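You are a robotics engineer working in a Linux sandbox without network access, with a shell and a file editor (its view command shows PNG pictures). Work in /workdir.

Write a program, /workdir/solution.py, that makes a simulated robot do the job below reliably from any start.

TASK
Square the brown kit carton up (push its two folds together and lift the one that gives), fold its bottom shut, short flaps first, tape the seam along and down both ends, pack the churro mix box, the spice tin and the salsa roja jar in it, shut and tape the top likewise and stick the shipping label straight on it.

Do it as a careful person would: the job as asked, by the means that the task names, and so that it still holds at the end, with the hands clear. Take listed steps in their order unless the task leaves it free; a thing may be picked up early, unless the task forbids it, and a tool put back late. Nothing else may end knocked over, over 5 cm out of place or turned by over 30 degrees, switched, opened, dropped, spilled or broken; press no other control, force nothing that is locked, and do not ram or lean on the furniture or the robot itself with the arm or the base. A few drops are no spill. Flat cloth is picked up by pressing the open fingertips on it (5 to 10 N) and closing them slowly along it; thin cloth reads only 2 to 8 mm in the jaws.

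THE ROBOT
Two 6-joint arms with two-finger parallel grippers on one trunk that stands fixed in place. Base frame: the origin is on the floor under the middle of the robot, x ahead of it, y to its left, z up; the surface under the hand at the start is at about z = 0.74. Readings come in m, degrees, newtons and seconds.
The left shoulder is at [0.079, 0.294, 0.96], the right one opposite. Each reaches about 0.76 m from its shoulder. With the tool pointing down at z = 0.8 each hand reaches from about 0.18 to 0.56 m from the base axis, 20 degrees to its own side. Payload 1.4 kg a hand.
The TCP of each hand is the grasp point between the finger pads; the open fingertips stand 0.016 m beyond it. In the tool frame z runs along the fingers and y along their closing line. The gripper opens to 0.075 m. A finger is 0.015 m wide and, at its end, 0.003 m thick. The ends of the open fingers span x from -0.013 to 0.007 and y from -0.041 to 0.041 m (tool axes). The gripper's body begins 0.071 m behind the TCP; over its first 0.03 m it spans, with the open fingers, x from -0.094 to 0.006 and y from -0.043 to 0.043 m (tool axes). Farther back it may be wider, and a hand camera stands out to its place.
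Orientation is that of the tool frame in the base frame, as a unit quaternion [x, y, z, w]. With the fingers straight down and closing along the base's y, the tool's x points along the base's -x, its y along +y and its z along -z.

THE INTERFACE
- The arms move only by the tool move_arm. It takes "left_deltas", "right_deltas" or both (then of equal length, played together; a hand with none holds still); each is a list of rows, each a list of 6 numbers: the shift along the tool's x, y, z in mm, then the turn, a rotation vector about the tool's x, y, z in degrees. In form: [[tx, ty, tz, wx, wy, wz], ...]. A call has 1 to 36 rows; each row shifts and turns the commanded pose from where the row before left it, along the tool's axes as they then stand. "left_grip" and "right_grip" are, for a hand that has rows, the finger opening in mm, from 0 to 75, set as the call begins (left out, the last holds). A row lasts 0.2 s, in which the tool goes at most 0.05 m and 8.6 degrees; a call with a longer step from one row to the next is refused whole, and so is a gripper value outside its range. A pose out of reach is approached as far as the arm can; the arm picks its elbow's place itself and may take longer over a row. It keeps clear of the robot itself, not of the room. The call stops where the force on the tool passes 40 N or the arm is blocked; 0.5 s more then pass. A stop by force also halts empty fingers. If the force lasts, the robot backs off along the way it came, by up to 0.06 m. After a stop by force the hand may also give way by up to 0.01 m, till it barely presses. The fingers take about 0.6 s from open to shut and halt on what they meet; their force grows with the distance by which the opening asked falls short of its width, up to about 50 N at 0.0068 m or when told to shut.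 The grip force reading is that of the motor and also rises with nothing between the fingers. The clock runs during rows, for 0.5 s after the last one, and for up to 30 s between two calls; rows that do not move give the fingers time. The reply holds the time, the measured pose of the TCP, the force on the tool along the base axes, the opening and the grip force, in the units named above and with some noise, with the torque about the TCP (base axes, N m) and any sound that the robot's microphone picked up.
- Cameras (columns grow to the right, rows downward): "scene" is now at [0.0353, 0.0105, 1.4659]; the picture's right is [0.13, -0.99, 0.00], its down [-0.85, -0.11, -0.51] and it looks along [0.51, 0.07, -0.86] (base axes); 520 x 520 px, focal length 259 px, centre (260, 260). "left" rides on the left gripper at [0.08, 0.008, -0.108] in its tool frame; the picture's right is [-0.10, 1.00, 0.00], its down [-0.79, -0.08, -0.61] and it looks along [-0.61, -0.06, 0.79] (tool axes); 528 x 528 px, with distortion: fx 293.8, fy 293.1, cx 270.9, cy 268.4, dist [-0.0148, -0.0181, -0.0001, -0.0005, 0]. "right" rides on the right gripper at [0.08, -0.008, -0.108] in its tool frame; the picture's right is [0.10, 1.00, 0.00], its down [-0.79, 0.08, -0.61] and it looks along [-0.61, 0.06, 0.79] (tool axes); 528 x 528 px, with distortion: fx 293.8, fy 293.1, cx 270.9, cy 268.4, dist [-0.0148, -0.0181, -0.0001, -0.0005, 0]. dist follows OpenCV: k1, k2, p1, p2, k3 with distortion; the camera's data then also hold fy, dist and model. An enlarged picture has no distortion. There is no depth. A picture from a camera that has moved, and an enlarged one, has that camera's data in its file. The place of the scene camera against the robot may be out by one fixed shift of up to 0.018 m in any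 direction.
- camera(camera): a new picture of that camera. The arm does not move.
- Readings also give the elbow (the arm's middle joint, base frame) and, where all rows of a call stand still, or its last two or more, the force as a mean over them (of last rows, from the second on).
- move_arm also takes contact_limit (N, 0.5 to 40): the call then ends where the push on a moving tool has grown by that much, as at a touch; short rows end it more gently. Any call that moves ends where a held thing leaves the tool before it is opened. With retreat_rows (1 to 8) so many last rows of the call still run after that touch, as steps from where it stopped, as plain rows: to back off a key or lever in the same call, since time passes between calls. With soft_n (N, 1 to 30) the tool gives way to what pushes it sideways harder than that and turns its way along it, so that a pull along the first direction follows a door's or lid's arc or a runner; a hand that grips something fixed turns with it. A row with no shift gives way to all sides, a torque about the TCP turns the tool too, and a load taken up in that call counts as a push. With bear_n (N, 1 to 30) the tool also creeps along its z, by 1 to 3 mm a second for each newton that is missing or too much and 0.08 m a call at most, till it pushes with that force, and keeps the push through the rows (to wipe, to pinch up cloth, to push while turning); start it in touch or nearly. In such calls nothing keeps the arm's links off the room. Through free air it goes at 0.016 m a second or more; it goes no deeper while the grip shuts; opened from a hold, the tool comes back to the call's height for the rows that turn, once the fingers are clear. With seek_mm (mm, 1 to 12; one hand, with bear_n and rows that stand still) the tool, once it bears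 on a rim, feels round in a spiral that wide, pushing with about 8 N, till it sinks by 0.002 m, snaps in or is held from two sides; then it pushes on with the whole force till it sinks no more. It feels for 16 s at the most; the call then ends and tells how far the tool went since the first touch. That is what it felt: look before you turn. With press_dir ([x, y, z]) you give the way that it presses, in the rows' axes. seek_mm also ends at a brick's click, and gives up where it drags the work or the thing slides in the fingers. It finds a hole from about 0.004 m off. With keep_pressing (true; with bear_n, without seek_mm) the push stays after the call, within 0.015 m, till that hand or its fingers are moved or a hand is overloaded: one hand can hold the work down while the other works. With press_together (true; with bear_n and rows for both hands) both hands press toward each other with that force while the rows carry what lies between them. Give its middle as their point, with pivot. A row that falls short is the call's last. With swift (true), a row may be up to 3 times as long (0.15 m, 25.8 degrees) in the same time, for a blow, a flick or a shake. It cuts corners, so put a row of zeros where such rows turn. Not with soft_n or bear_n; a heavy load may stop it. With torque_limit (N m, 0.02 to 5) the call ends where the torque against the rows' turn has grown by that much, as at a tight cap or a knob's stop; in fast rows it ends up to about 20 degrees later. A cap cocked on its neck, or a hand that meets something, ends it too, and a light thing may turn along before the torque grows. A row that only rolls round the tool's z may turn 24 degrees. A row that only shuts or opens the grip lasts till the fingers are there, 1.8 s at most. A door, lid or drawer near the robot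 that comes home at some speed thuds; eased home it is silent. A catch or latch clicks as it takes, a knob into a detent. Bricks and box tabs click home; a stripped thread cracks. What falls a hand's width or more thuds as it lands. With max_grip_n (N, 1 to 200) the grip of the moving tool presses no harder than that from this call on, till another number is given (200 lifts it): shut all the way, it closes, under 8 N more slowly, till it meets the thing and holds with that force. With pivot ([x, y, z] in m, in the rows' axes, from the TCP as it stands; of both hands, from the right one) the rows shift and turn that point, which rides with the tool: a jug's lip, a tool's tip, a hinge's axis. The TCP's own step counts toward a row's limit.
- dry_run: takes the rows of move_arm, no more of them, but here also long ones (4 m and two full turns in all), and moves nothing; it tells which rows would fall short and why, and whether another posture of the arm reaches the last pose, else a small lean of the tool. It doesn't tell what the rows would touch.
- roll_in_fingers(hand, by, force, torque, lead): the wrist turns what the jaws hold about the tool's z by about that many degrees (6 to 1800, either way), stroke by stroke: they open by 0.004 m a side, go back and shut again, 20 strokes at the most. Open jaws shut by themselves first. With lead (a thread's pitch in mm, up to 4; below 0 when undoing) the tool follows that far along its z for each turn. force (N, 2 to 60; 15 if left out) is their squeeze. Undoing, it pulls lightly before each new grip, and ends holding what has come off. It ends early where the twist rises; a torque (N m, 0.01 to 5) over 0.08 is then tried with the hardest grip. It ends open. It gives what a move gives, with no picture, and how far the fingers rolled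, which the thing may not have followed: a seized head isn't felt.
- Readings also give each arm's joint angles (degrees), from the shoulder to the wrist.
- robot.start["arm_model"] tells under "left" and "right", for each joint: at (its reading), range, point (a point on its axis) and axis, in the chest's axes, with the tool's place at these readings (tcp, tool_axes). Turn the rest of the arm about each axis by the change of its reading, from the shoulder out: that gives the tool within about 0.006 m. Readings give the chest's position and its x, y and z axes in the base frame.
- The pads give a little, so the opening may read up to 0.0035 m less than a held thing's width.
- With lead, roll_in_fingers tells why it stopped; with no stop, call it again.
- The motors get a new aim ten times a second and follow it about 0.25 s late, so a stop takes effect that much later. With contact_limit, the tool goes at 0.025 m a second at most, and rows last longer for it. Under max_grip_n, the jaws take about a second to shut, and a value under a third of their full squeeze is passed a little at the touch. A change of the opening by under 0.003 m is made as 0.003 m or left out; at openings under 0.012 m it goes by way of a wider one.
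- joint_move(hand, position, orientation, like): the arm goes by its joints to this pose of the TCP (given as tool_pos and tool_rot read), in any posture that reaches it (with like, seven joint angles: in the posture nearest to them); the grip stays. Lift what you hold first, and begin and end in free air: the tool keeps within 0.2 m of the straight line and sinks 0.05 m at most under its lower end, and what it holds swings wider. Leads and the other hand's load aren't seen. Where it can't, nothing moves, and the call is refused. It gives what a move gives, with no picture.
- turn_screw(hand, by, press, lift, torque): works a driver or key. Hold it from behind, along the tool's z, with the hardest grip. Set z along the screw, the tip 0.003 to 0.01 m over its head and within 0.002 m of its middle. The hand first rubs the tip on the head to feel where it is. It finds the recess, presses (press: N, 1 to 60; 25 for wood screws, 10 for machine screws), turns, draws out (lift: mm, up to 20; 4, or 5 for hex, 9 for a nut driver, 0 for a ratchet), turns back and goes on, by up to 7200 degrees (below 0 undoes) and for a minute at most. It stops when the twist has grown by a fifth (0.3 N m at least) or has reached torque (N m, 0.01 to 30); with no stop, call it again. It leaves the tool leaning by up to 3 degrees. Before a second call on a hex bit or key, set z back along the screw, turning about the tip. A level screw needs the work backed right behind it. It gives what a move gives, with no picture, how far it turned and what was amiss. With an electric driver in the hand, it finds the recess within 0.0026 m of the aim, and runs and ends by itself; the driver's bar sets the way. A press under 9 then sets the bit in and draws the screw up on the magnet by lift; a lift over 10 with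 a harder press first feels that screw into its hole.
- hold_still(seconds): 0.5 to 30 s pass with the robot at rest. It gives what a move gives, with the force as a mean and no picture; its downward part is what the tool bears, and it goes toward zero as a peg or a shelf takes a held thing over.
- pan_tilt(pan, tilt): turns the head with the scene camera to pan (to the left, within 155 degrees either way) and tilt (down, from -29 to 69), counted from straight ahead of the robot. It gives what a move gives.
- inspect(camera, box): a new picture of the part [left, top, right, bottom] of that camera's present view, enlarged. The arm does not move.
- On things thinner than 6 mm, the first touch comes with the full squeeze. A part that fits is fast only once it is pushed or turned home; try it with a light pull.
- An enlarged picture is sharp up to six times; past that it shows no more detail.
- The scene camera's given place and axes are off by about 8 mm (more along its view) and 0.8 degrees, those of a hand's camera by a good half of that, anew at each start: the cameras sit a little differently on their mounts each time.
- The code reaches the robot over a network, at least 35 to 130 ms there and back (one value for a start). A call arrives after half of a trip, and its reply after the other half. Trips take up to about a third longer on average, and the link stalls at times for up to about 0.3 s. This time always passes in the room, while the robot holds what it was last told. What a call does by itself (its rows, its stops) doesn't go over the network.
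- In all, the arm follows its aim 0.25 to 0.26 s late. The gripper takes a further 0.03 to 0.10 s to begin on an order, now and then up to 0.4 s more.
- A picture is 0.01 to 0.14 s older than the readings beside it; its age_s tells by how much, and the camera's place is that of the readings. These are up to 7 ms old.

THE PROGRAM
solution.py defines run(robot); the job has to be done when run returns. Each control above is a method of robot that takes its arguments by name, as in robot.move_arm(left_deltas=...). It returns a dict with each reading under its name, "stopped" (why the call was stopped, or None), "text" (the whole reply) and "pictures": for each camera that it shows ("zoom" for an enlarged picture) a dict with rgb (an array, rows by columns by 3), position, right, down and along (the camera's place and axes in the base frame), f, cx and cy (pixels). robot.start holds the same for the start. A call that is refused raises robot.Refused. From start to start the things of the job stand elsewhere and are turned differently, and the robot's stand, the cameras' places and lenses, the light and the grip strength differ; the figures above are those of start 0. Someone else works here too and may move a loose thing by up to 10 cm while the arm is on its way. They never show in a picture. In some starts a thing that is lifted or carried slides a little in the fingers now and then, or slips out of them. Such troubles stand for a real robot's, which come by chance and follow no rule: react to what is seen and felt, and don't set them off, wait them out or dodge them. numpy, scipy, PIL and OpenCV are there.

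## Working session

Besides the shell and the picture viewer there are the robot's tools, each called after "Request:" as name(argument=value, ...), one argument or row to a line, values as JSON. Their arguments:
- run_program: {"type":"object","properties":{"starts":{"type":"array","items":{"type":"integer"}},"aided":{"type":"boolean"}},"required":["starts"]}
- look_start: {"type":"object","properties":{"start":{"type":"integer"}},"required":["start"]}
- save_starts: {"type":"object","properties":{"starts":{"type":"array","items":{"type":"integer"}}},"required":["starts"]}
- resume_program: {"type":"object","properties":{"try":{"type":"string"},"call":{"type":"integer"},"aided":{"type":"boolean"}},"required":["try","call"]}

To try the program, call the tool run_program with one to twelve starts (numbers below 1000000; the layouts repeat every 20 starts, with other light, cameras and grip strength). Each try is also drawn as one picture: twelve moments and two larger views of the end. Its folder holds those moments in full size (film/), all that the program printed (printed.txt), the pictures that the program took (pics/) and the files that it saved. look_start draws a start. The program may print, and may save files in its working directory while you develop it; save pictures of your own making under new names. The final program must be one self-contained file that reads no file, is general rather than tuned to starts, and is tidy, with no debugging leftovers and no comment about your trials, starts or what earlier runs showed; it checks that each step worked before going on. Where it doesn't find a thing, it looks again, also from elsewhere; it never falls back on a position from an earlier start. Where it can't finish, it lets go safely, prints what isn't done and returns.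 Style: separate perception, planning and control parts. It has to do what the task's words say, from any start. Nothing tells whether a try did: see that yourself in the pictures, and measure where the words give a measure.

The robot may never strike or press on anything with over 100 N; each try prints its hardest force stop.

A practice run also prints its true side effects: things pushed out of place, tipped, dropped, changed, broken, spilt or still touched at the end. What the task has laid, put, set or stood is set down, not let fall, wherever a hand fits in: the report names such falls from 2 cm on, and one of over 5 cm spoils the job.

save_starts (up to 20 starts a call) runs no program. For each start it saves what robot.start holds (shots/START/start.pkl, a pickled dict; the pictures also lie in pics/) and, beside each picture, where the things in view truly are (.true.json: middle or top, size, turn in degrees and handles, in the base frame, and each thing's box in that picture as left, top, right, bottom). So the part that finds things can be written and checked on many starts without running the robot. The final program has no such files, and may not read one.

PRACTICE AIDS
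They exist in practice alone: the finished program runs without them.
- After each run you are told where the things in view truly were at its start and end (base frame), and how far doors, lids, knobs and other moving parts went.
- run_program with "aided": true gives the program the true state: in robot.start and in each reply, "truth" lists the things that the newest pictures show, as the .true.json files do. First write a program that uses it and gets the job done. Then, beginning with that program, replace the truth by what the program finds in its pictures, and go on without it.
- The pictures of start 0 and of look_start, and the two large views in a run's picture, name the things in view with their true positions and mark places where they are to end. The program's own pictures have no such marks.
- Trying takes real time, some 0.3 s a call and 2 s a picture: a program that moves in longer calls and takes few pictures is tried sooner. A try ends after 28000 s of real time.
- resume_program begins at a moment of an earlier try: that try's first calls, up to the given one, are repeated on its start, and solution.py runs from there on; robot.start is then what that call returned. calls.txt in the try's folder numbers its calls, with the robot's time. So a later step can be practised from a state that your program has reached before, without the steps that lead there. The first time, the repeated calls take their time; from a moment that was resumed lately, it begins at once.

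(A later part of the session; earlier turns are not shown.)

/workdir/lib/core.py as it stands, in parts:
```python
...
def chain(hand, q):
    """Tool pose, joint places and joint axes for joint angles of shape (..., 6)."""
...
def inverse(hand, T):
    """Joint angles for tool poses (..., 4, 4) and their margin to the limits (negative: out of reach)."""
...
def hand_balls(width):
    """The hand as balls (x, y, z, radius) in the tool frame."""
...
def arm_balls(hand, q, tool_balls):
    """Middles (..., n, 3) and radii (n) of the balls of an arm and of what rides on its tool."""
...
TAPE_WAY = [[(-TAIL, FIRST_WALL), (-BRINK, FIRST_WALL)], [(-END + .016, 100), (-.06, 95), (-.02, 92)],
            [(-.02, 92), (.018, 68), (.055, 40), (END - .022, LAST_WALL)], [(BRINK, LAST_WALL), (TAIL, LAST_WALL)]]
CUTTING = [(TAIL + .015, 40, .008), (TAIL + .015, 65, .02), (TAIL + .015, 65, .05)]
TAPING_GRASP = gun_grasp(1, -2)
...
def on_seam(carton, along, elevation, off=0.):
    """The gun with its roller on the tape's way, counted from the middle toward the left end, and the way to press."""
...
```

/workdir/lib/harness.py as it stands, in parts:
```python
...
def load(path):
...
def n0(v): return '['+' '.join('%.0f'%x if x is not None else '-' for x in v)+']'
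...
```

View /workdir/runs/055_start4/film.png

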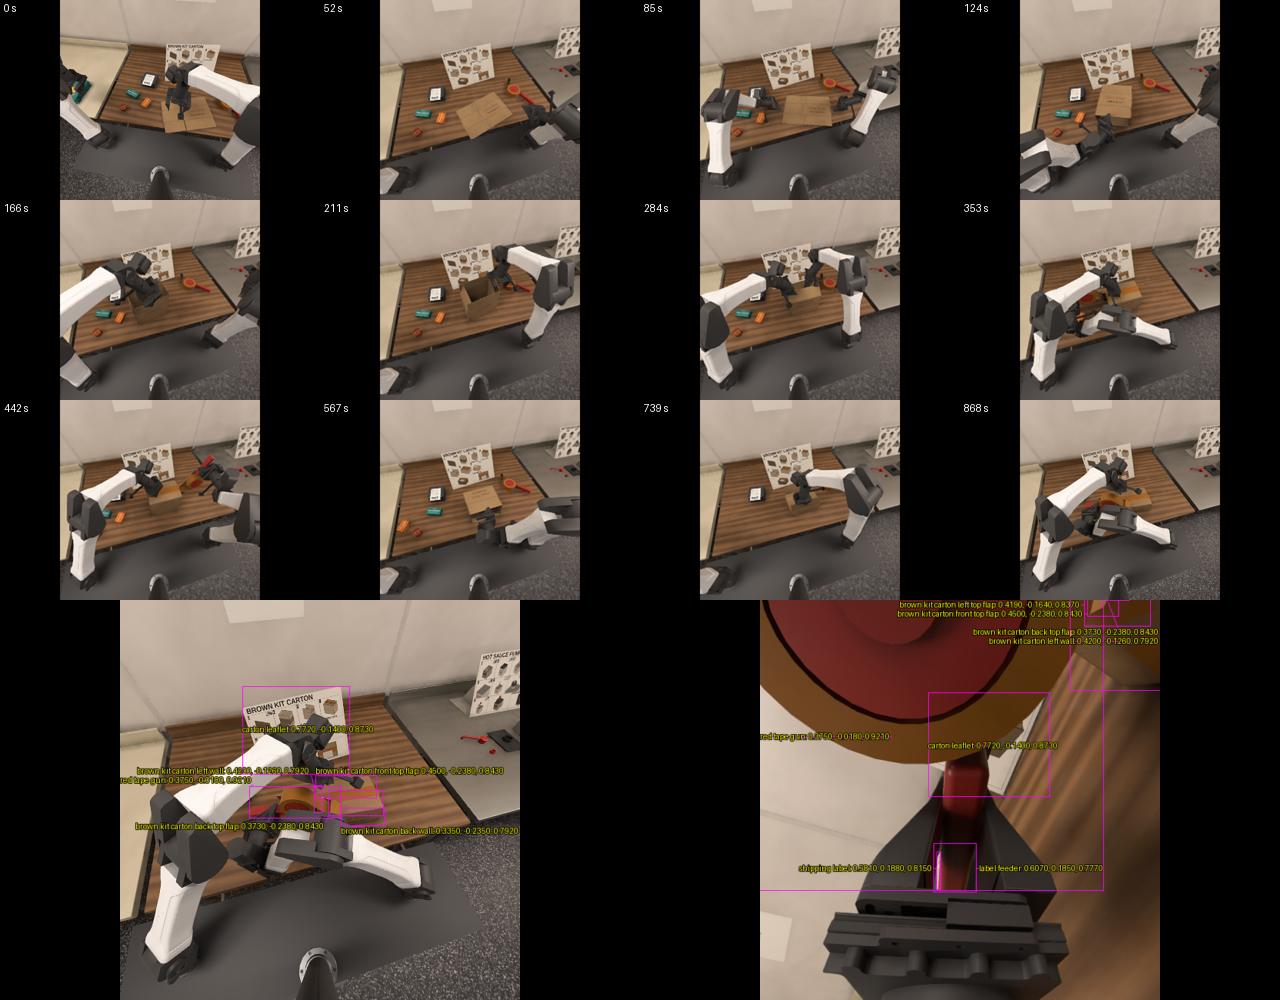

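```bash
cd /workdir; ./tt 055 4 186 193 | cut -c1-130;./tt 055 4 261 267 | cut -c1-130; grep -n "WEIGHTS\b" src/20_things.py; grep -v crowded runs/055_start15/log.txt | sed -n '/^.404 /,$p' | cut -c1-200 | head -8; grep crowded runs/055_start15/log.txt | tail -5;  ./tt 055 15 412 420 | cut -c1-170; ./tt 055 14 611 640 | cut -c1-170; sed -n 408,413p runs/055_start15/calls.txt
```

```text
186 seal/tape/travel L lag[0 -1 4] F[-2 -2 0] w0 | [353 -155 866] -88 90 c88 [90 92 90 91]  
187 seal/tape L lag[-4 -4 -4] F[1 2 16] w0 | [353 -155 866] -88 90 c88 [90 92 90 91]  
188 tape/glide L lag[-3 -4 -4] F[-0 -1 14] w0 R lag[-1 -3 1] F[-5 2 -8] w22 | [353 -155 866] -88 90 c88 [90 92 90 91]  
189 wrapd/bear L lag[-3 -4 -4] F[0 0 15] w0 R lag[10 -6 6] F[-1 1 -3] w22 | [353 -155 866] -88 90 c88 [90 92 90 91] heard: rip 
190 land/glide L lag[-3 -4 -4] F[-0 0 14] w0 R lag[0 0 3] F[-7 3 -6] w22 | [353 -155 866] -88 90 c88 [90 92 90 91]  
191 wrapd/bear L lag[-3 -4 -4] F[-1 -0 14] w0 R lag[1 1 3] F[-10 3 -7] w22 | [353 -155 866] -88 90 c88 [90 92 90 91]  
192 land/glide L lag[-3 -4 -4] F[1 1 15] w0 R lag[1 1 4] F[6 -3 -2] w22 | [353 -155 866] -88 90 c88 [90 92 90 91]  
193 wrapd/bear L lag[-3 -4 -4] F[0 -0 14] w0 R lag[2 -1 5] F[-9 2 -7] w22 | [353 -156 866] -88 90 c88 [90 92 90 91]  
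261 seal/tape/travel L lag[-1 2 5] F[-1 1 1] w0 | [355 -160 866] -88 90 c88 [90 91 90 90]  
262 seal/tape L lag[-4 -4 -5] F[-3 -3 13] w0 | [355 -160 866] -88 90 c88 [90 91 90 90]  
263 tape/glide L lag[-4 -4 -5] F[-2 -0 13] w0 R lag[3 -4 0] F[-4 1 -6] w22 | [355 -160 866] -88 90 c88 [90 91 90 90]  
264 wrapd/bear L lag[-4 -4 -5] F[-2 -1 14] w0 R lag[3 -5 4] F[-10 3 -7] w22 | [355 -161 866] -88 90 c88 [90 91 90 90] heard: rip 
265 land/glide L lag[-4 -3 -5] F[0 -1 14] w0 R lag[1 -2 3] F[-4 2 -6] w22 | [355 -161 866] -88 90 c88 [90 91 90 90]  
266 wrapd/bear L lag[-3 -3 -4] F[0 0 14] w0 R lag[3 -3 3] F[-9 2 -6] w22 | [354 -162 866] -88 90 c88 [90 91 90 90]  
267 wrapd/bear L lag[-2 -3 -5] F[0 -1 13] w0 R lag[1 -2 10] F[1 -2 0] w22 | [354 -163 866] -89 90 c88 [90 91 90 90] heard: rip 
[404 733s] bear [185 2 6] 0 RIP at [-126 -2 -38] true [-125 1 -46] box[9 -0 0] F [7 1 -1] e [2 -1 11]
[410]  text: heard: snap
[416 747s]  confirm tape  False [509 217 -88] [35 216 -21]
[435 771s] FAIL whole/seal/put/find the tape gun is not to be seen
[438 774s]  see whole/recover 0.27 on its sh [423 -155 -84] c89 [90 90 90 90] err [-14 2 2] c87 [90 90 90 93]
[439 774s]  see whole/recover 0.42 on its sh [425 -154 -86] c87 [90 90 50 50] err [-13 4 -0] c87 [90 90 90 93]
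[439 774s] FAIL stage_gun/move_gun/carry/plan_transfer no way to carry the tape gun
[441 777s]  see whole/recover 0.30 on its sh [425 -154 -86] c88 [90 90 50 50] err [-12 3 -0] c87 [90 90 90 93]
412 seal/put R lag[-716 102 187] F[3 -2 -4] w22 | [511 -138 792] -84 90 c87 [90 91 90 93]  
413 seal/put R lag[-718 109 191] F[-0 -1 -5] w22 | [511 -138 792] -84 90 c87 [90 91 90 93]  
414 seal/put/grip R lag[-724 108 211] F[1 -1 -2] w75 | [511 -138 792] -84 90 c87 [90 91 90 93]  
415 seal/put R lag[-727 45 122] F[-8 3 -4] w75 | [511 -138 792] -84 90 c87 [90 91 90 93]  
417 find/rest/travel R lag[-672 320 -73] F[-2 1 -1] w75 | [511 -138 792] -84 90 c87 [90 91 90 93]  
611 seal/tape L lag[-1 -5 -8] F[2 0 15] w0 | [510 -146 792] -86 90 c88 [90 91 90 93]  
612 tape/glide L lag[-1 -5 -8] F[2 1 13] w0 R lag[4 3 7] F[-5 3 -6] w22 | [510 -146 792] -86 90 c88 [90 91 90 93]  
613 wrapd/bear L lag[-0 -5 -8] F[1 1 13] w0 R lag[4 2 5] F[-3 1 -2] w22 | [510 -147 792] -86 90 c88 [90 91 90 93] heard: rip 
614 land/glide L lag[-1 -5 -8] F[2 1 15] w0 R lag[-0 4 6] F[-7 4 -8] w22 | [510 -147 792] -86 90 c88 [90 91 90 93]  
615 wrapd/bear L lag[1 -5 -8] F[2 0 13] w0 R lag[3 4 5] F[-11 4 -4] w22 | [510 -148 792] -86 90 c88 [90 91 90 93]  
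616 wrapd/bear L lag[1 -5 -8] F[2 -1 13] w0 R lag[0 5 39] F[-2 -1 3] w22 | [510 -148 792] -86 90 c88 [90 91 90 93]  
617 roll/glide L lag[1 -5 -8] F[1 -0 13] w0 R lag[10 5 39] F[-5 1 0] w22 | [510 -148 792] -86 90 c88 [90 91 90 93]  
618 roll/glide L lag[4 -5 -8] F[1 0 11] w0 R lag[23 -6 25] F[-8 2 -8] w22 | [510 -154 792] -87 90 c88 [90 91 90 93] heard: rip 
619 wrapd/bear L lag[4 -5 -8] F[1 0 12] w0 R lag[49 -31 30] F[-4 2 -8] w22 | [510 -154 792] -87 90 c88 [90 91 90 93] heard: snap 
620 land/glide L lag[4 -5 -8] F[1 -0 13] w0 R lag[19 -17 27] F[-7 0 -9] w22 | [510 -154 792] -87 90 c88 [90 91 90 93]  
621 wrapd/bear L lag[4 -5 -8] F[2 1 13] w0 R lag[22 -18 28] F[-11 1 -12] w22 | [510 -154 792] -87 90 c88 [90 91 90 93]  
622 land/glide L lag[5 -5 -8] F[3 0 12] w0 R lag[5 -6 27] F[-12 2 -9] w22 | [510 -154 792] -87 90 c88 [90 91 90 93]  
623 wrapd/bear L lag[8 -5 -7] F[3 0 12] w0 R lag[7 -7 26] F[-9 -1 -6] w22 | [510 -157 792] -87 90 c88 [90 91 90 93]  
624 land/glide L lag[8 -5 -7] F[4 2 11] w0 R lag[1 -4 27] F[-13 0 -12] w22 | [510 -157 792] -87 90 c88 [90 91 90 93]  
625 wrapd/bear L lag[20 -8 -7] F[7 -1 10] w0 R lag[14 -10 27] F[-15 1 -10] w22 | [509 -159 792] -86 90 c88 [90 91 90 93]  
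626 wrapd/bear L lag[37 -7 -4] F[10 -1 8] w0 R lag[15 -5 64] F[-14 -0 1] w22 | [509 -159 792] -86 90 c88 [90 91 90 93] heard: rip 
627 tape/glide L lag[37 -7 -4] F[9 -0 8] w0 R lag[9 -6 74] F[-15 2 -0] w22 | [509 -159 792] -86 90 c88 [90 91 90 93]  
628 lift_left/lift_off L lag[3 -4 1] F[-7 -5 -1] w0 | [509 -159 792] -86 90 c88 [90 90 90 93] heard: snap 
629 lift_left/rest/travel L lag[0 2 -2] F[0 1 0] w0 | [509 -159 792] -86 90 c88 [90 90 90 93]  
630 tape/glide R lag[106 -62 77] F[3 -4 6] w22 | [509 -159 792] -86 90 c88 [90 90 90 93]  
632 seal/put/travel R lag[-456 76 452] F[1 -2 -5] w22 | [509 -159 792] -86 90 c88 [90 90 90 93]  
634 seal/put R lag[-422 102 495] F[1 -6 -7] w22 | [509 -159 792] -86 90 c88 [90 90 90 93]  
635 seal/put R lag[-407 109 512] F[-1 -2 -6] w22 | [509 -159 792] -86 90 c88 [90 90 90 93]  
636 seal/put/grip R lag[-408 112 521] F[-0 1 0] w75 | [509 -159 792] -86 90 c88 [90 91 90 93] heard: thud, thud 
637 seal/put R lag[-457 76 448] F[-3 4 1] w75 | [509 -159 792] -86 90 c88 [90 91 90 93]  
639 find/rest/travel R lag[-333 157 245] F[0 2 -0] w75 | [509 -159 792] -86 90 c88 [90 91 90 93]  
408 739.6 s move_arm
409 741.6 s move_arm
410 743.1 s move_arm
411 744.0 s move_arm
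412 744.8 s move_arm
413 746.2 s move_arm
```

View /workdir/runs/055_start15/film.png

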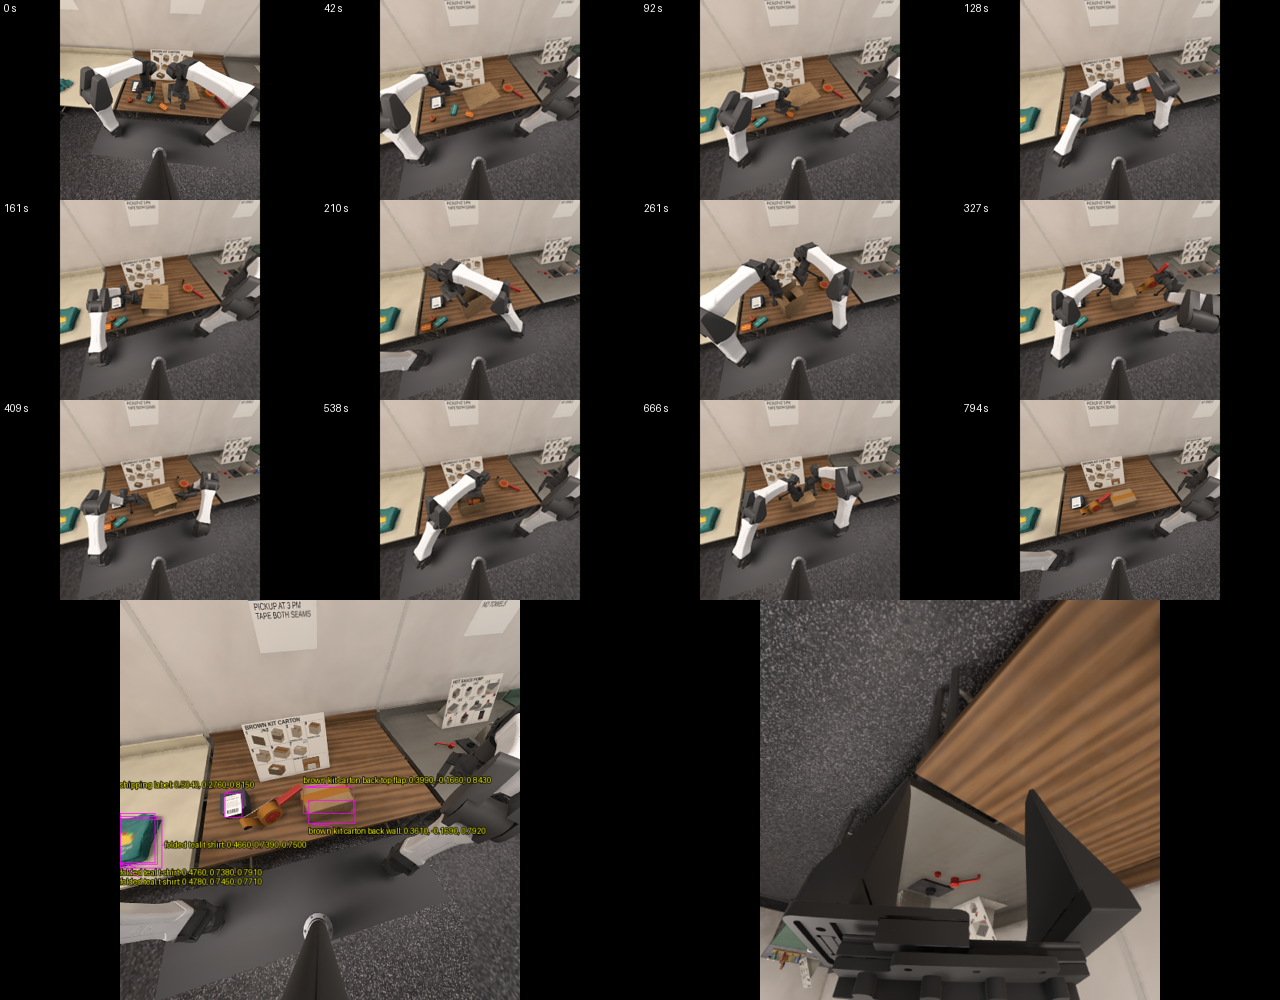

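```bash
cd /workdir; grep -E "bear|FAIL|sight|heard|crowded|stopped|leant" runs/055_start14/log.txt | cut -c1-130 | sed -n '/^.5[6-9][0-9] /,$p' | head -24; grep -E "confirm tape" runs/055_start14/log.txt | head -20; cat > /tmp/a3.py <<'E'
import sys,glob,pickle,re
sys.path.insert(0,'lib')
from harness import *
for s,n in ((14,612),(15,401),(17,392),(4,470)):
    d=f'runs/055_start{s}'
    job,_,_=pickle.load(open(d+'/ck_7.pkl','rb'))
    vs=sorted(int(p[-7:-4]) for p in glob.glob(d+'/view_*.pkl'));k=max(v for v in vs if v<n)
    c=pickle.load(open(f'{d}/view_{k:03d}.pkl','rb'))[3][0]
    print(s,n0(c.place*[1e3,1e3,1]),job.table,job.rig.calibration.offsets[RIGHT].round(1))
    for st in [*TAPE_WAY[-1],*CUTTING]:
        g,_=on_seam(c,*st);q,m=inverse(RIGHT,g@TAPING_GRASP);B,R=arm_balls(RIGHT,q,hand_balls(.022));nh=len(hand_balls(.022))
        print('  ',n0(q),'%.0f'%m,'low hand %.0f'%((B[:nh,2]-R[:nh]).min()*1e3-740),'arm %.0f'%((B[nh:,2]-R[nh:]).min()*1e3-740),'pole %.0f'%(1e3*(np.hypot(*B[:,:2].T)-R).min()),n0(chain(RIGHT,q)[1][2:5].ravel()*1e3))
E
python /tmp/a3.py
```

```text
[577 949s] sight [] 0  at [163 2 -47] true [164 17 -39] box[7 -0 -1] F [-1 -3 0] e [0 0 0]
[579 951s] bear [-185 112 2] 1 RIP at [126 0 -46] true [129 15 -40] box[7 -1 -1] F [-3 1 -1] e [1 0 0]
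[581 953s] bear [-185 112] 3  at [125 -0 -45] true [130 15 -38] box[7 -1 -1] F [-7 1 -1] e [4 -0 0]
[582 954s] bear [-145 112 6] 1 RIP at [126 -1 -10] true [128 13 -3] box[7 -1 -1] F [-6 -1 1] e [5 -0 0]
[584 957s] bear [-98 100 2] 9 RIP at [97 -8 16] true [94 6 14] box[7 -1 -1] F [-0 1 -2] e [4 0 9]
[586 959s] bear [-98 100 2] 1  at [98 -0 16] true [95 14 14] box[7 -1 -1] F [-0 -0 -2] e [4 -0 9]
[588 961s] bear [-98 100] 2  at [98 -1 16] true [93 13 14] box[7 -1 -1] F [-0 0 -7] e [4 -0 11]
[589 962s] bear [-60 95 6] 1  at [66 1 16] true [62 15 14] box[7 -1 -1] F [-1 -0 -6] e [3 -0 12]
[592 966s] bear [-98 100 2] -2  at [100 1 16] true [95 16 16] box[7 -1 -1] F [-1 2 -4] e [4 -0 10]
[594 968s] bear [-98 100] 1  at [99 -0 16] true [94 14 13] box[7 -1 -1] F [-0 -0 -6] e [4 -0 11]
[595 969s] bear [-60 95 7] 1  at [68 -0 16] true [63 15 12] box[7 -1 -1] F [-1 2 -9] e [3 -0 12]
[598 973s] bear [-98 100 2] -2  at [101 -10 16] true [96 4 16] box[7 -1 -1] F [-0 -1 -2] e [4 -0 10]
[600 975s] bear [-98 100] 1  at [98 -15 16] true [94 -1 14] box[7 -1 -1] F [-1 2 -8] e [4 -0 11]
[601 976s] bear [-60 95 7] 1 RIP at [68 -13 16] true [63 2 12] box[7 -1 -1] F [-1 0 -7] e [3 -0 12]
[602 977s] bear [-20 92 6] -0 RIP at [19 -14 16] true [15 -1 13] box[7 -1 -1] F [-1 2 -8] e [3 -0 12]
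[605 984s] bear [18 68 6] -2 RIP at [-26 -12 16] true [-29 -1 12] box[7 -1 -1] F [-0 1 -7] e [1 -0 10]
[606 986s] bear [55 40 6] -0 RIP at [-54 -12 16] true [-53 -3 12] box[7 -1 -1] F [-1 -0 -6] e [-1 -0 8]
[607 988s] bear [92 2 6] 4 RIP at [-89 -11 16] true [-90 -4 11] box[7 -1 -1] F [-1 -1 -6] e [1 -0 8]
[612]  text: the right forearm leant on something, up to 6 N
[613]  text: the right forearm leant on something, up to 6 N
[613 1000s] bear [145 2 2] 4 RIP at [-126 -11 -3] true [-124 -5 -11] box[7 -1 -1] F [1 -1 -1] e [-3 -0 7]
[615 1001s] bear [145 2] 2  at [-126 -9 -3] true [-122 -2 -10] box[7 -1 -1] F [5 -1 -1] e [-5 -0 7]
[616 1002s] bear [185 2 6] 0  at [-126 -8 -9] true [-122 -2 -16] box[7 -1 -1] F [7 -1 -5] e [-5 -0 7]
[619]  text: heard: snap
[22 35s]  confirm tape  found [417 -633 -7] [-9 9 1]
[75 166s]  confirm tape  True [422 -636 -7] [-4 6 1]
[84 177s]  confirm tape  True [379 -684 30] [-3 5 1]
[155 288s]  confirm tape  True [393 -676 30] [11 13 1]
[174 316s]  confirm tape  True [406 -672 31] [18 18 1]
[204 359s]  confirm tape  True [412 -668 31] [24 22 1]
[225 389s]  confirm tape  True [412 -667 31] [18 18 1]
[255 432s]  confirm tape  True [422 -661 31] [28 24 1]
[268 445s]  confirm tape  found [390 -678 30] [-4 7 0]
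[270 448s]  confirm tape  True [409 -669 31] [15 16 1]
[291 478s]  confirm tape  True [416 -662 31] [19 18 1]
[321 521s]  confirm tape  True [393 -676 31] [-4 4 1]
[362 596s]  confirm tape  True [408 -667 29] [11 13 0]
[505 849s]  confirm tape  True [416 -662 30] [19 18 1]
[526 880s]  confirm tape  True [418 -660 31] [18 17 1]
[560 928s]  confirm tape  False [418 -660 31] [18 17 1]
[570 937s]  confirm tape  found [394 -670 30] [-6 7 -0]
[572 940s]  confirm tape  True [395 -673 31] [-5 4 1]
[638 1030s]  confirm tape  False [508 -207 -133] [178 126 -10]
14 [426 -151 -85] (np.float64(0.29500000000000015), np.float64(0.3550000000000013), np.float64(-0.8399999999999999)) [ 0.3  0.3  0.3  1.   0.2 -0.5]
   [71 69 79 -58 154 -88] 24 low hand 94 arm 98 pole 106 [148 -49 1056 208 121 880 233 191 880]
   [71 76 75 -61 154 -88] 24 low hand 54 arm 58 pole 107 [151 -40 1025 208 121 840 233 191 840]
   [67 47 103 -63 151 -52] 25 low hand 121 arm 170 pole 122 [143 -103 1139 210 56 955 238 124 958]
   [62 29 122 -65 146 -28] 23 low hand 138 arm 170 pole 145 [130 -168 1190 210 -18 1004 245 47 1008]
   [64 33 115 -62 148 -28] 26 low hand 138 arm 170 pole 135 [132 -151 1181 210 10 1003 242 77 1008]
15 [424 -145 -84] (np.float64(0.2500000000000001), np.float64(0.4400000000000013), np.float64(-0.7499999999999998)) [ 0.5  0.2  0.1  1.9 -0.1  1.3]
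   [72 69 79 -58 154 -88] 24 low hand 94 arm 98 pole 102 [144 -48 1056 201 123 880 225 193 880]
   [72 76 76 -61 154 -88] 24 low hand 54 arm 58 pole 102 [147 -38 1026 201 123 840 225 193 840]
   [68 47 104 -63 151 -52] 25 low hand 121 arm 170 pole 118 [140 -102 1140 204 58 955 232 126 958]
   [63 29 122 -65 146 -28] 23 low hand 138 arm 170 pole 141 [128 -167 1190 206 -16 1004 240 49 1008]
   [65 33 115 -62 148 -28] 26 low hand 138 arm 170 pole 131 [130 -151 1181 205 12 1003 237 79 1008]
17 [426 -149 -86] (np.float64(0.30500000000000016), np.float64(0.4900000000000013), np.float64(-0.7049999999999997)) [ 0.2  0.1  0.1  1.1  0.3 -1.3]
   [70 70 77 -57 154 -88] 24 low hand 94 arm 98 pole 107 [149 -48 1052 211 125 880 236 195 880]
   [70 76 74 -60 154 -88] 24 low hand 54 arm 58 pole 108 [153 -39 1022 211 125 840 236 195 840]
   [67 48 102 -63 151 -52] 25 low hand 121 arm 170 pole 122 [144 -101 1137 212 59 955 241 127 958]
   [62 30 121 -64 147 -28] 24 low hand 138 arm 170 pole 145 [131 -166 1189 212 -15 1004 247 50 1008]
   [64 34 114 -61 149 -28] 27 low hand 138 arm 170 pole 135 [133 -149 1179 212 14 1003 245 80 1008]
4 [425 -146 -87] (np.float64(0.20500000000000004), np.float64(0.49500000000000144), np.float64(-0.6949999999999997)) [-0.4 -0.   0.3 -0.4 -2.   0.3]
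   [70 71 73 -55 155 -88] 23 low hand 94 arm 98 pole 109 [152 -46 1045 218 133 880 243 202 880]
   [70 78 69 -58 155 -88] 23 low hand 54 arm 58 pole 110 [155 -38 1014 218 133 840 243 202 840]
   [67 49 99 -61 152 -52] 26 low hand 121 arm 170 pole 123 [147 -98 1132 217 67 955 247 135 958]
   [62 31 119 -63 148 -28] 25 low hand 138 arm 170 pole 144 [134 -161 1186 216 -8 1003 251 58 1008]
   [64 35 111 -60 150 -28] 28 low hand 138 arm 170 pole 135 [136 -145 1175 217 21 1003 249 88 1008]
```

View /workdir/runs/055_start14/film.png

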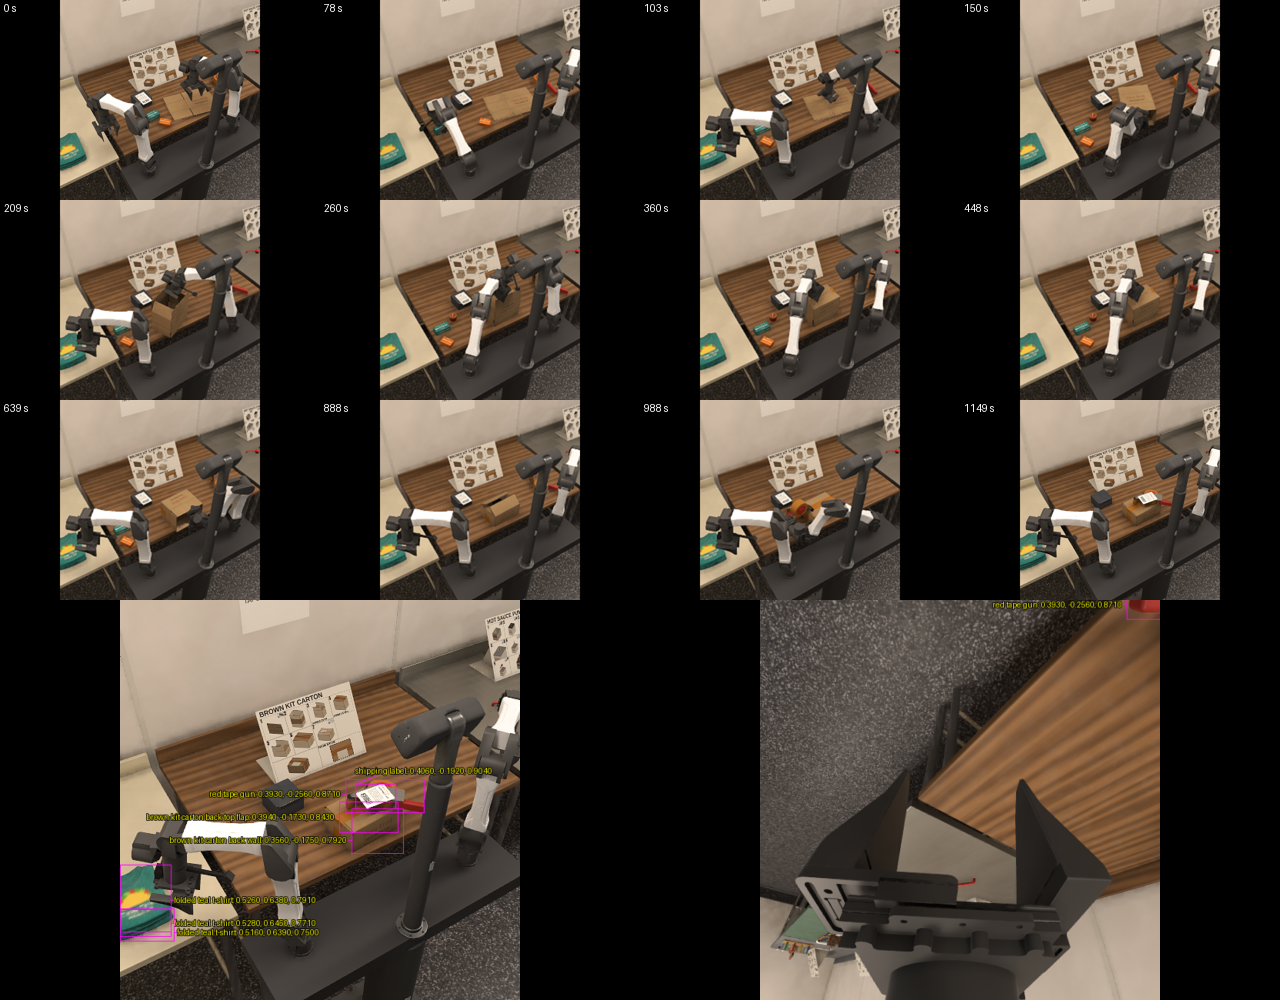

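```bash
cd /workdir; for s in 0 2 3 4 7 12 15 17 18 19; do echo -n "$s: "; grep -E "confirm tape" runs/055_start$s/log.txt | sed -E 's/.*tape +([A-Za-z]+) \[[^]]*\] (.*)/\1\2/' | head -9 | tr '\n' ' '; echo; done; cat dev/vw.py; cat src/35_find.py | sed -n 1,119p
```

```text
0: True[3 2 -0] True[7 1 -0] True[8 2 -0] True[12 3 -1] True[7 -2 -1] True[9 3 -0] True[7 1 -0] 
2: True[-6 3 1] True[2 -2 1] True[2 1 0] True[11 8 1] True[17 12 1] True[4 1 1] True[0 -1 1] 
3: True[-15 -6 1] True[-17 -7 -0] True[-17 -9 -0] True[-0 1 -0] True[1 1 -1] True[-15 -8 -1] True[-17 -8 -0] 
4: True[1 5 2] True[2 4 2] True[4 4 2] True[15 17 1] True[18 21 1] True[-1 3 1] True[13 16 1] True[-0 3 2] 
7: True[-3 3 1] True[-1 0 1] True[3 -1 1] True[14 5 1] 
12: found[-10 4 -0] True[-2 1 -0] True[-5 -1 1] True[-5 -1 1] True[-5 1 0] True[-3 4 -0] 
15: True[-13 4 1] True[-7 3 1] True[-7 3 1] True[1 14 0] True[5 17 1] True[16 27 0] True[14 25 0] False[14 25 0] found[-13 4 1] 
17: True[-10 -1 -0] True[-4 -4 -0] True[-3 -2 -0] True[-2 -1 0] True[-3 -2 -0] True[9 11 -0] True[11 15 0] True[17 19 -0] True[21 21 -1] 
18: True[-15 -1 0] True[-11 -3 -1] True[-11 -3 -1] True[2 4 -1] 
19: True[-5 1 1] True[2 -2 1] False[3 3 0] found[-4 3 -0] True[3 3 1] True[1 2 0] True[-1 -1 1] True[2 -2 1] 
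"""python dev/vw.py RUN START n n n ... -> m.png"""
import sys;sys.path.insert(0,'/workdir/lib')
from harness import *
ims=[]
for a in sys.argv[1:]:
    r,s,n=a.split(':');v=get_view(f'/workdir/runs/{int(r):03d}_start{s}/view_{int(n):03d}.pkl');im=cv2.resize(v.rgb[...,::-1],(440,440));cv2.putText(im,a,(4,16),0,.5,(0,255,255),1);ims.append(im)
c=min(len(ims),3 if len(ims)!=4 else 2)
while len(ims)%c: ims.append(ims[0]*0)
cv2.imwrite('/workdir/m.png',np.vstack([np.hstack(ims[i:i+c]) for i in range(0,len(ims),c)]))


# ======================================================================================
# Perception: finding the things
# ======================================================================================

COLOURS = {BOX: "teal", TIN: "warm lump", JAR: "warm lump", GUN: "warm", LABEL: "white"}
TELLTALES = {BOX: ("teal", .06), TIN: ("orange", .055), JAR: ("red", .04), GUN: ("orange", .1), LABEL: ("white", .08)}


def thing_faces(name, place, rise=0.):
    return apply(resting(name, *place), SHAPES[name][0]) + rise * Z


def flat_carton_faces(place):
    return Carton(place, corner=FLAT).faces()


def fit_thing(views, name, guess, spread, rise=0.):
    """The place (x, y, yaw) of a thing near a guess, and how well it fits, from 0 to 1; it may lie higher than at first."""
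    colour = COLOURS[name]
    place, covered = search_place(all_over(views, thing_faces(name, (0, 0, 0), rise)), colour, guess, spread)
    place, share, count = fit_edges(views, lambda v: thing_faces(name, v, rise), colour, place, (.01, .01, 10), (.008, .004))
    return place, share * min(1, count / 12) * ramp(covered, .5, .8)


def find_thing(views, name, allowed):
    """Looks for a thing wherever allowed(x, y) holds."""
    telltale, size = TELLTALES[name]
    plan = colour_map(views, telltale, SHAPES[name][1]) * allowed(GRID[..., 0], GRID[..., 1])
    best = None, 0
    for x, y in peaks(plan, size, 3):
        if name == GUN:
            guesses = [((x, y, 0) - rot(Z, yaw) @ ROLL + yaw * Z, (.03, .03, 15)) for yaw in range(-180, 180, 20)]
            handle = all_over(views, thing_faces(GUN, (0, 0, 0))[:6])
            guess, spread = guesses[coverage(handle, "red", np.array([g for g, _ in guesses])).argmax()]
        else:
            guess, spread = (x, y, -90), (.02, .02, 0 if name == JAR else 90)
        best = max(best, fit_thing(views, name, guess, spread), key=lambda found: found[1])
    return best


def find_hub(view, gun):
    """How far the hub of the gun with about this pose lies off, across the line of sight, and how well it fits."""
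    disc = apply(gun, drum(HUB_RADIUS, 0, HUB, 24)[24:])
    across = frame(apply(gun, HUB) - view.T[:3, 3], X)[:, :2].T
    rings = apply(gun, [HUB + share * HUB_RADIUS * heading(a) for share in (.5, .85, 1.25) for a in range(0, 360, 15)])
    shifts = np.array(list(itertools.product(np.arange(-.036, .037, .003), repeat=2)))
    paint, clear = view.look("red", rings + (shifts @ across)[:, None])
    start = shifts[((2 * paint - 1) * clear * np.repeat([1, 1, -1], 24)).sum(1).argmax()]
    middle = apply(gun, HUB)
    values, share, count = fit_edges([view], lambda v: middle + (disc - middle) * v[2] + v[:2] @ across, "red",
                                     [*start, 1], (.01, .01, .01), (.006, .004))
    return values[:2], across, share * min(1, count / 12)


def play(carton):
    """The angles of the carton that may differ from what is believed, and by about how much."""
    if carton.corner == FLAT:
        return {}
    if carton.stance == LYING or carton.long.min() > 45:
        return dict(corner=7 if carton.loose else 1.5)
    return dict(corner=4 if carton.loose else 1.5, short=10 if carton.short.min() > 15 else 2, long=2)


def fit_carton(views, guess, spread):
    """The carton near a guess and how well it fits."""
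    free = play(guess)
    sizes = [np.size(getattr(guess, name)) for name in free]

    def model(values):
        parts = np.split(values[3:], np.cumsum(sizes)[:-1])
        return guess.but(place=values[:3], **{name: part.squeeze()[()] for name, part in zip(free, parts)})

    values = np.concatenate([guess.place] + [np.ravel(getattr(guess, name)) for name in free])
    stages = [((.012, .03, .06), spread)] if spread[0] > .03 else []
    for depths, spread in stages + [((.004, .01, .02), np.minimum(spread, (.025, .025, 10)))]:
        probes = [around_outline(view, model(values).faces(), values[:3], depths) for view in views]
        values[:3], covered = search_place(probes, "card", values[:3], spread, 4, 300)
    values, share, count = fit_edges(views, lambda v: model(v).faces(), "card", values,
                                     np.r_[.01, .01, 4, np.repeat(list(free.values()), sizes)], (.009, .006, .004))
    return guess.but(place=values[:3], corner=model(values).corner), share * min(1, count / 60) * ramp(covered, .55, .7)


def find_flat_carton(views):
    plan = colour_map(views, "card", TABLE + .01) * (GRID[..., 1] < .2)
    fits = [fit_carton(views, Carton((x, y + .075, -90), corner=FLAT), (.08, .08, 50)) for x, y in peaks(plan, .25, 2)]
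    return max(fits, key=lambda found: found[1], default=(None, 0))


def find_table(views):
    """The table top's front, left and right edge."""
    wood = colour_map(views, "wood", TABLE) > .5
    rows, columns = np.flatnonzero(wood.sum(1) > .3 / GRID_STEP), np.flatnonzero(wood.sum(0) > .15 / GRID_STEP)
    if not len(rows) or not len(columns):
        raise Failure("the table is not to be seen")
    return GRID[rows[0], 0, 0], GRID[0, columns[-1], 1], GRID[0, columns[0], 1]


def find_leaflet(views, behind):
    """The place of the foot of the leaflet that leans behind the given point; x runs along the foot."""
    xs, half = np.linspace(-1, 1, 25), LEAFLET_SIZE[0] / 2
    sheet = [(x * (half - .005), h * sin(LEAFLET_LEAN), TABLE + h * cos(LEAFLET_LEAN)) for x in xs for h in (.006, .015, .03)]
    table = [(x * half, -d, TABLE) for x in xs for d in (.006, .018)]
    table += [(side * (half + d), y, TABLE) for side in (-1, 1) for d in (.01, .025, .04) for y in (0, .01, .02)]
    wanted = np.arange(len(sheet) + len(table)) < len(sheet)
    probes = [(view, np.array(sheet + table), wanted) for view in views]
    return search_place(probes, "white", (behind[0] + .3, behind[1], -90), (.17, .25, 30), 6, 1500)


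def on_table(table):
    front, left, right = table
    return lambda x, y: (x > front - .02) & (x < front + .55) & (y > right) & (y < left + .02)


def whereabouts(name, carton, table):
    """Where a thing is looked for at first: the tape gun right of the carton, the rest left of it."""
    front, left, right = table
    return on_table((front, carton[1], right) if name == GUN else (front, left, carton[1] - .1))
```

```bash
cd /workdir; sed -n 1,175p src/30_vision.py
```

```text
# ======================================================================================
# Perception: pictures, colours and model fitting
# ======================================================================================

def ramp(value, zero, one):
    return np.clip((value - zero) / (one - zero), 0, 1)


def sample(image, uv):
    """Picture values at points (..., 2), interpolated."""
    flat = (uv.reshape(-1, 2) - .5).astype(np.float32)
    flat = np.concatenate([flat, np.zeros((-len(flat) % 256, 2), np.float32)]).reshape(-1, 256, 2)
    values = cv2.remap(image, flat, None, cv2.INTER_LINEAR)
    return values.reshape((-1,) + image.shape[2:])[:uv.size // 2].reshape(uv.shape[:-1] + image.shape[2:])


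def closed(paint):
    """Paints over print and other fine marks."""
    return cv2.morphologyEx(paint, cv2.MORPH_CLOSE, cv2.getStructuringElement(cv2.MORPH_ELLIPSE, (11, 11)))


def rounded(paint):
    """Fills the holes and bays that glare leaves in each patch."""
    filled = np.zeros(paint.shape, np.uint8)
    for outline in cv2.findContours((paint > .5).astype(np.uint8), cv2.RETR_EXTERNAL, cv2.CHAIN_APPROX_SIMPLE)[0]:
        cv2.fillConvexPoly(filled, cv2.convexHull(outline), 1)
    return np.maximum(paint, cv2.erode(filled, np.ones((3, 3), np.uint8)))


def grown(paint, faint):
    """Adds the faint patches that touch a painted one."""
    labels = cv2.connectedComponents((np.maximum(paint, faint) > .5).astype(np.uint8))[1]
    return np.maximum(paint, faint * np.isin(labels, labels[paint > .9]))


def picture_pose(picture):
    return pose(picture["position"], frame(picture["along"], np.array(picture["right"])))


class View:
    """A picture with its camera's pose, its colour channels and the parts that the robot hides."""

    def __init__(self, camera, picture, T):
        self.camera, self.T, self.rgb = camera, T, picture["rgb"]
        self.K = np.array([[picture["f"], 0, picture["cx"]], [0, picture.get("fy", picture["f"]), picture["cy"]],
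                           [0, 0, 1.]])
        self.dist = np.array(picture.get("dist", np.zeros(5)), float)
        log = np.log(cv2.GaussianBlur(self.rgb.astype(np.float32), (0, 0), .8) + 4)
        self.light, self.green, self.blue = log[..., 1], log[..., 1] - log[..., 0], log[..., 2] - log[..., 1]
        self.clear = np.ones(self.light.shape, np.float32)
        self.paints = {}

    def project(self, points):
        p = (points - self.T[:3, 3]) @ self.T[:3, :3]
        n = p[..., :2] / np.maximum(p[..., 2:], 1e-3)
        r = np.minimum((n * n).sum(-1, keepdims=True), 2.2)
        return n * (1 + self.dist[0] * r + self.dist[1] * r * r) * np.diag(self.K)[:2] + self.K[:2, 2]

    def rays(self, uv):
        n = cv2.undistortPoints(np.array(uv, float).reshape(-1, 1, 2), self.K, self.dist).reshape(-1, 2)
        return np.c_[n, np.ones(len(n))] @ self.T[:3, :3].T

    def distance(self, points):
        return np.linalg.norm(points - self.T[:3, 3], axis=-1)

    def hide(self, middles, radii):
        """Marks what lies behind these balls as unseen."""
        depth = (middles - self.T[:3, 3]) @ self.T[:3, 2]
        for uv, d, r in zip(self.project(middles), depth, radii):
            if d > r + .01 and np.abs(uv).max() < 3000:
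                cv2.circle(self.clear, tuple(int(c) for c in uv), int(self.K[0, 0] * (r + .004) / d) + 3, 0, -1)

    def paint(self, colour):
        """How far each pixel has the named colour, from 0 to 1."""
        if colour not in self.paints:
            self.paints[colour] = self.mix(colour).astype(np.float32)
        return self.paints[colour]

    def mix(self, colour):
        green, blue = self.green, self.blue
        if colour == "brown":
            return ramp(green, -.08, -.16) * ramp(green, -.6, -.5) * ramp(blue, -.14, -.22) * ramp(blue, -.75, -.6)
        if colour == "wood":
            return self.paint("brown") * ramp(green, -.17, -.23)
        if colour == "orange":
            return ramp(green, -.45, -.65) * ramp(blue, -.6, -.9)
        if colour == "red":
            return ramp(green, -.55, -.85) * ramp(blue, -.75, -.5)
        if colour == "warm":
            return closed(np.maximum(ramp(green, -.43, -.7), ramp(blue, -.54, -.8)))
        if colour == "warm lump":
            return rounded(grown(self.paint("warm"), closed(ramp(green, -.39, -.47))))
        if colour == "teal":
            return rounded(closed(ramp(green, -.1, .3)))
        brown = self.paint("brown") * self.clear
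        level = np.median(self.light[brown > .9]) if (brown > .9).any() else 4.5
        if colour == "white":
            raw = ramp(self.light - level, -.3, .7) * ramp(green + blue, -.6, -.4)
            return cv2.morphologyEx(raw, cv2.MORPH_CLOSE, np.ones((9, 9)))
        hue = cv2.GaussianBlur(self.hue(), (0, 0), 1.5)
        wood = np.percentile(hue[brown > .9], 25) if (brown > .9).any() else 0
        return brown * ramp(hue - wood, .02, .06)

    def hue(self):
        return self.green - .7 * self.blue

    def look(self, colour, points):
        """The paint at these points and whether they are seen."""
        uv = self.project(points)
        return sample(self.paint(colour), uv), sample(self.clear, uv)

    def channels(self, colour):
        """The channels in which the edges of a thing of this colour show, scaled alike."""
        if colour != "card":
            return self.paint(colour)[..., None].repeat(2, -1) * 1.5
        if "edges" not in self.paints:
            self.paints["edges"] = np.dstack([self.light / .25, self.hue() / .09, self.blue / .2])
        return self.paints["edges"]


def nearest_hits(origin, targets, faces):
    """How far along each ray (1 is its target) the first rectangle is met."""
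    corner, u, v = faces[:, 0], faces[:, 1] - faces[:, 0], faces[:, 3] - faces[:, 0]
    normal, d = np.cross(u, v), targets - origin
    t = ((corner - origin) * normal).sum(-1) / (d @ normal.T + 1e-15)
    p = origin + t[..., None] * d[:, None] - corner
    a, b = (p * u).sum(-1) / (u * u).sum(-1), (p * v).sum(-1) / (v * v).sum(-1)
    return np.where((np.abs(a - .5) <= .5) & (np.abs(b - .5) <= .5) & (t > 0), t, np.inf).min(1)


def surface_points(faces):
    """Points all over the faces, out to just short of their edges."""
    spacing = np.sqrt(np.linalg.norm(np.cross(faces[:, 1] - faces[:, 0], faces[:, 3] - faces[:, 0]), axis=1).sum() / 100)
    points = []
    for corner, b, _, d in faces:
        u, v = (np.linspace(.002, n - .002, 2 + int(n / spacing))[:, None] * unit(side)
                for side in (b - corner, d - corner) for n in [np.linalg.norm(side)])
        points.append((corner + u[:, None] + v).reshape(-1, 3))
    return np.concatenate(points)


def edge_points(faces):
    return np.linspace(faces, np.roll(faces, 1, 1), 12, endpoint=False).reshape(-1, 3)


class Edges:
    """The places in a view at which the edges of a model were found."""

    def __init__(self, view, faces, colour, reach):
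        self.view = view
        corners = faces.reshape(-1, 3)
        first = np.arange(len(corners))
        second, behind = first // 4 * 4 + (first + 1) % 4, first // 4 * 4 + (first + 3) % 4
        spacing = .014 if colour == "card" else .008
        counts = np.maximum(1, np.linalg.norm(corners[second] - corners, axis=1) / spacing).astype(int)
        self.first, self.second = first.repeat(counts), second.repeat(counts)
        self.share = np.concatenate([(np.arange(n) + .5) / n for n in counts])[:, None]
        points = self.points(faces)
        along = unit(corners[self.second] - corners[self.first])
        inward = unit(corners[behind] - corners).repeat(counts, 0)
        uv = view.project(points)
        tangent = unit(view.project(points + .001 * along) - uv + 1e-9)
        self.normal = tangent[:, ::-1] * [1, -1]
        depth = ((view.project(points + .001 * inward) - uv) * self.normal).sum(1)
        self.normal *= -np.sign(depth)[:, None]
        scale = view.K[0, 0] / view.distance(points)
        eye = view.T[:3, 3]
        usable = np.abs(depth) > .00025 * scale
        usable &= (1 - nearest_hits(eye, points + .002 * inward, faces)) * view.distance(points) < .002
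        outside = eye + view.rays(uv + self.normal * .003 * scale[:, None])
        beyond = nearest_hits(eye, outside, faces)
        if colour == "card":
            flush = np.abs(unit(outside - eye) * np.minimum(beyond, 9)[:, None] * np.linalg.norm(outside - eye, axis=1)[:, None]
```

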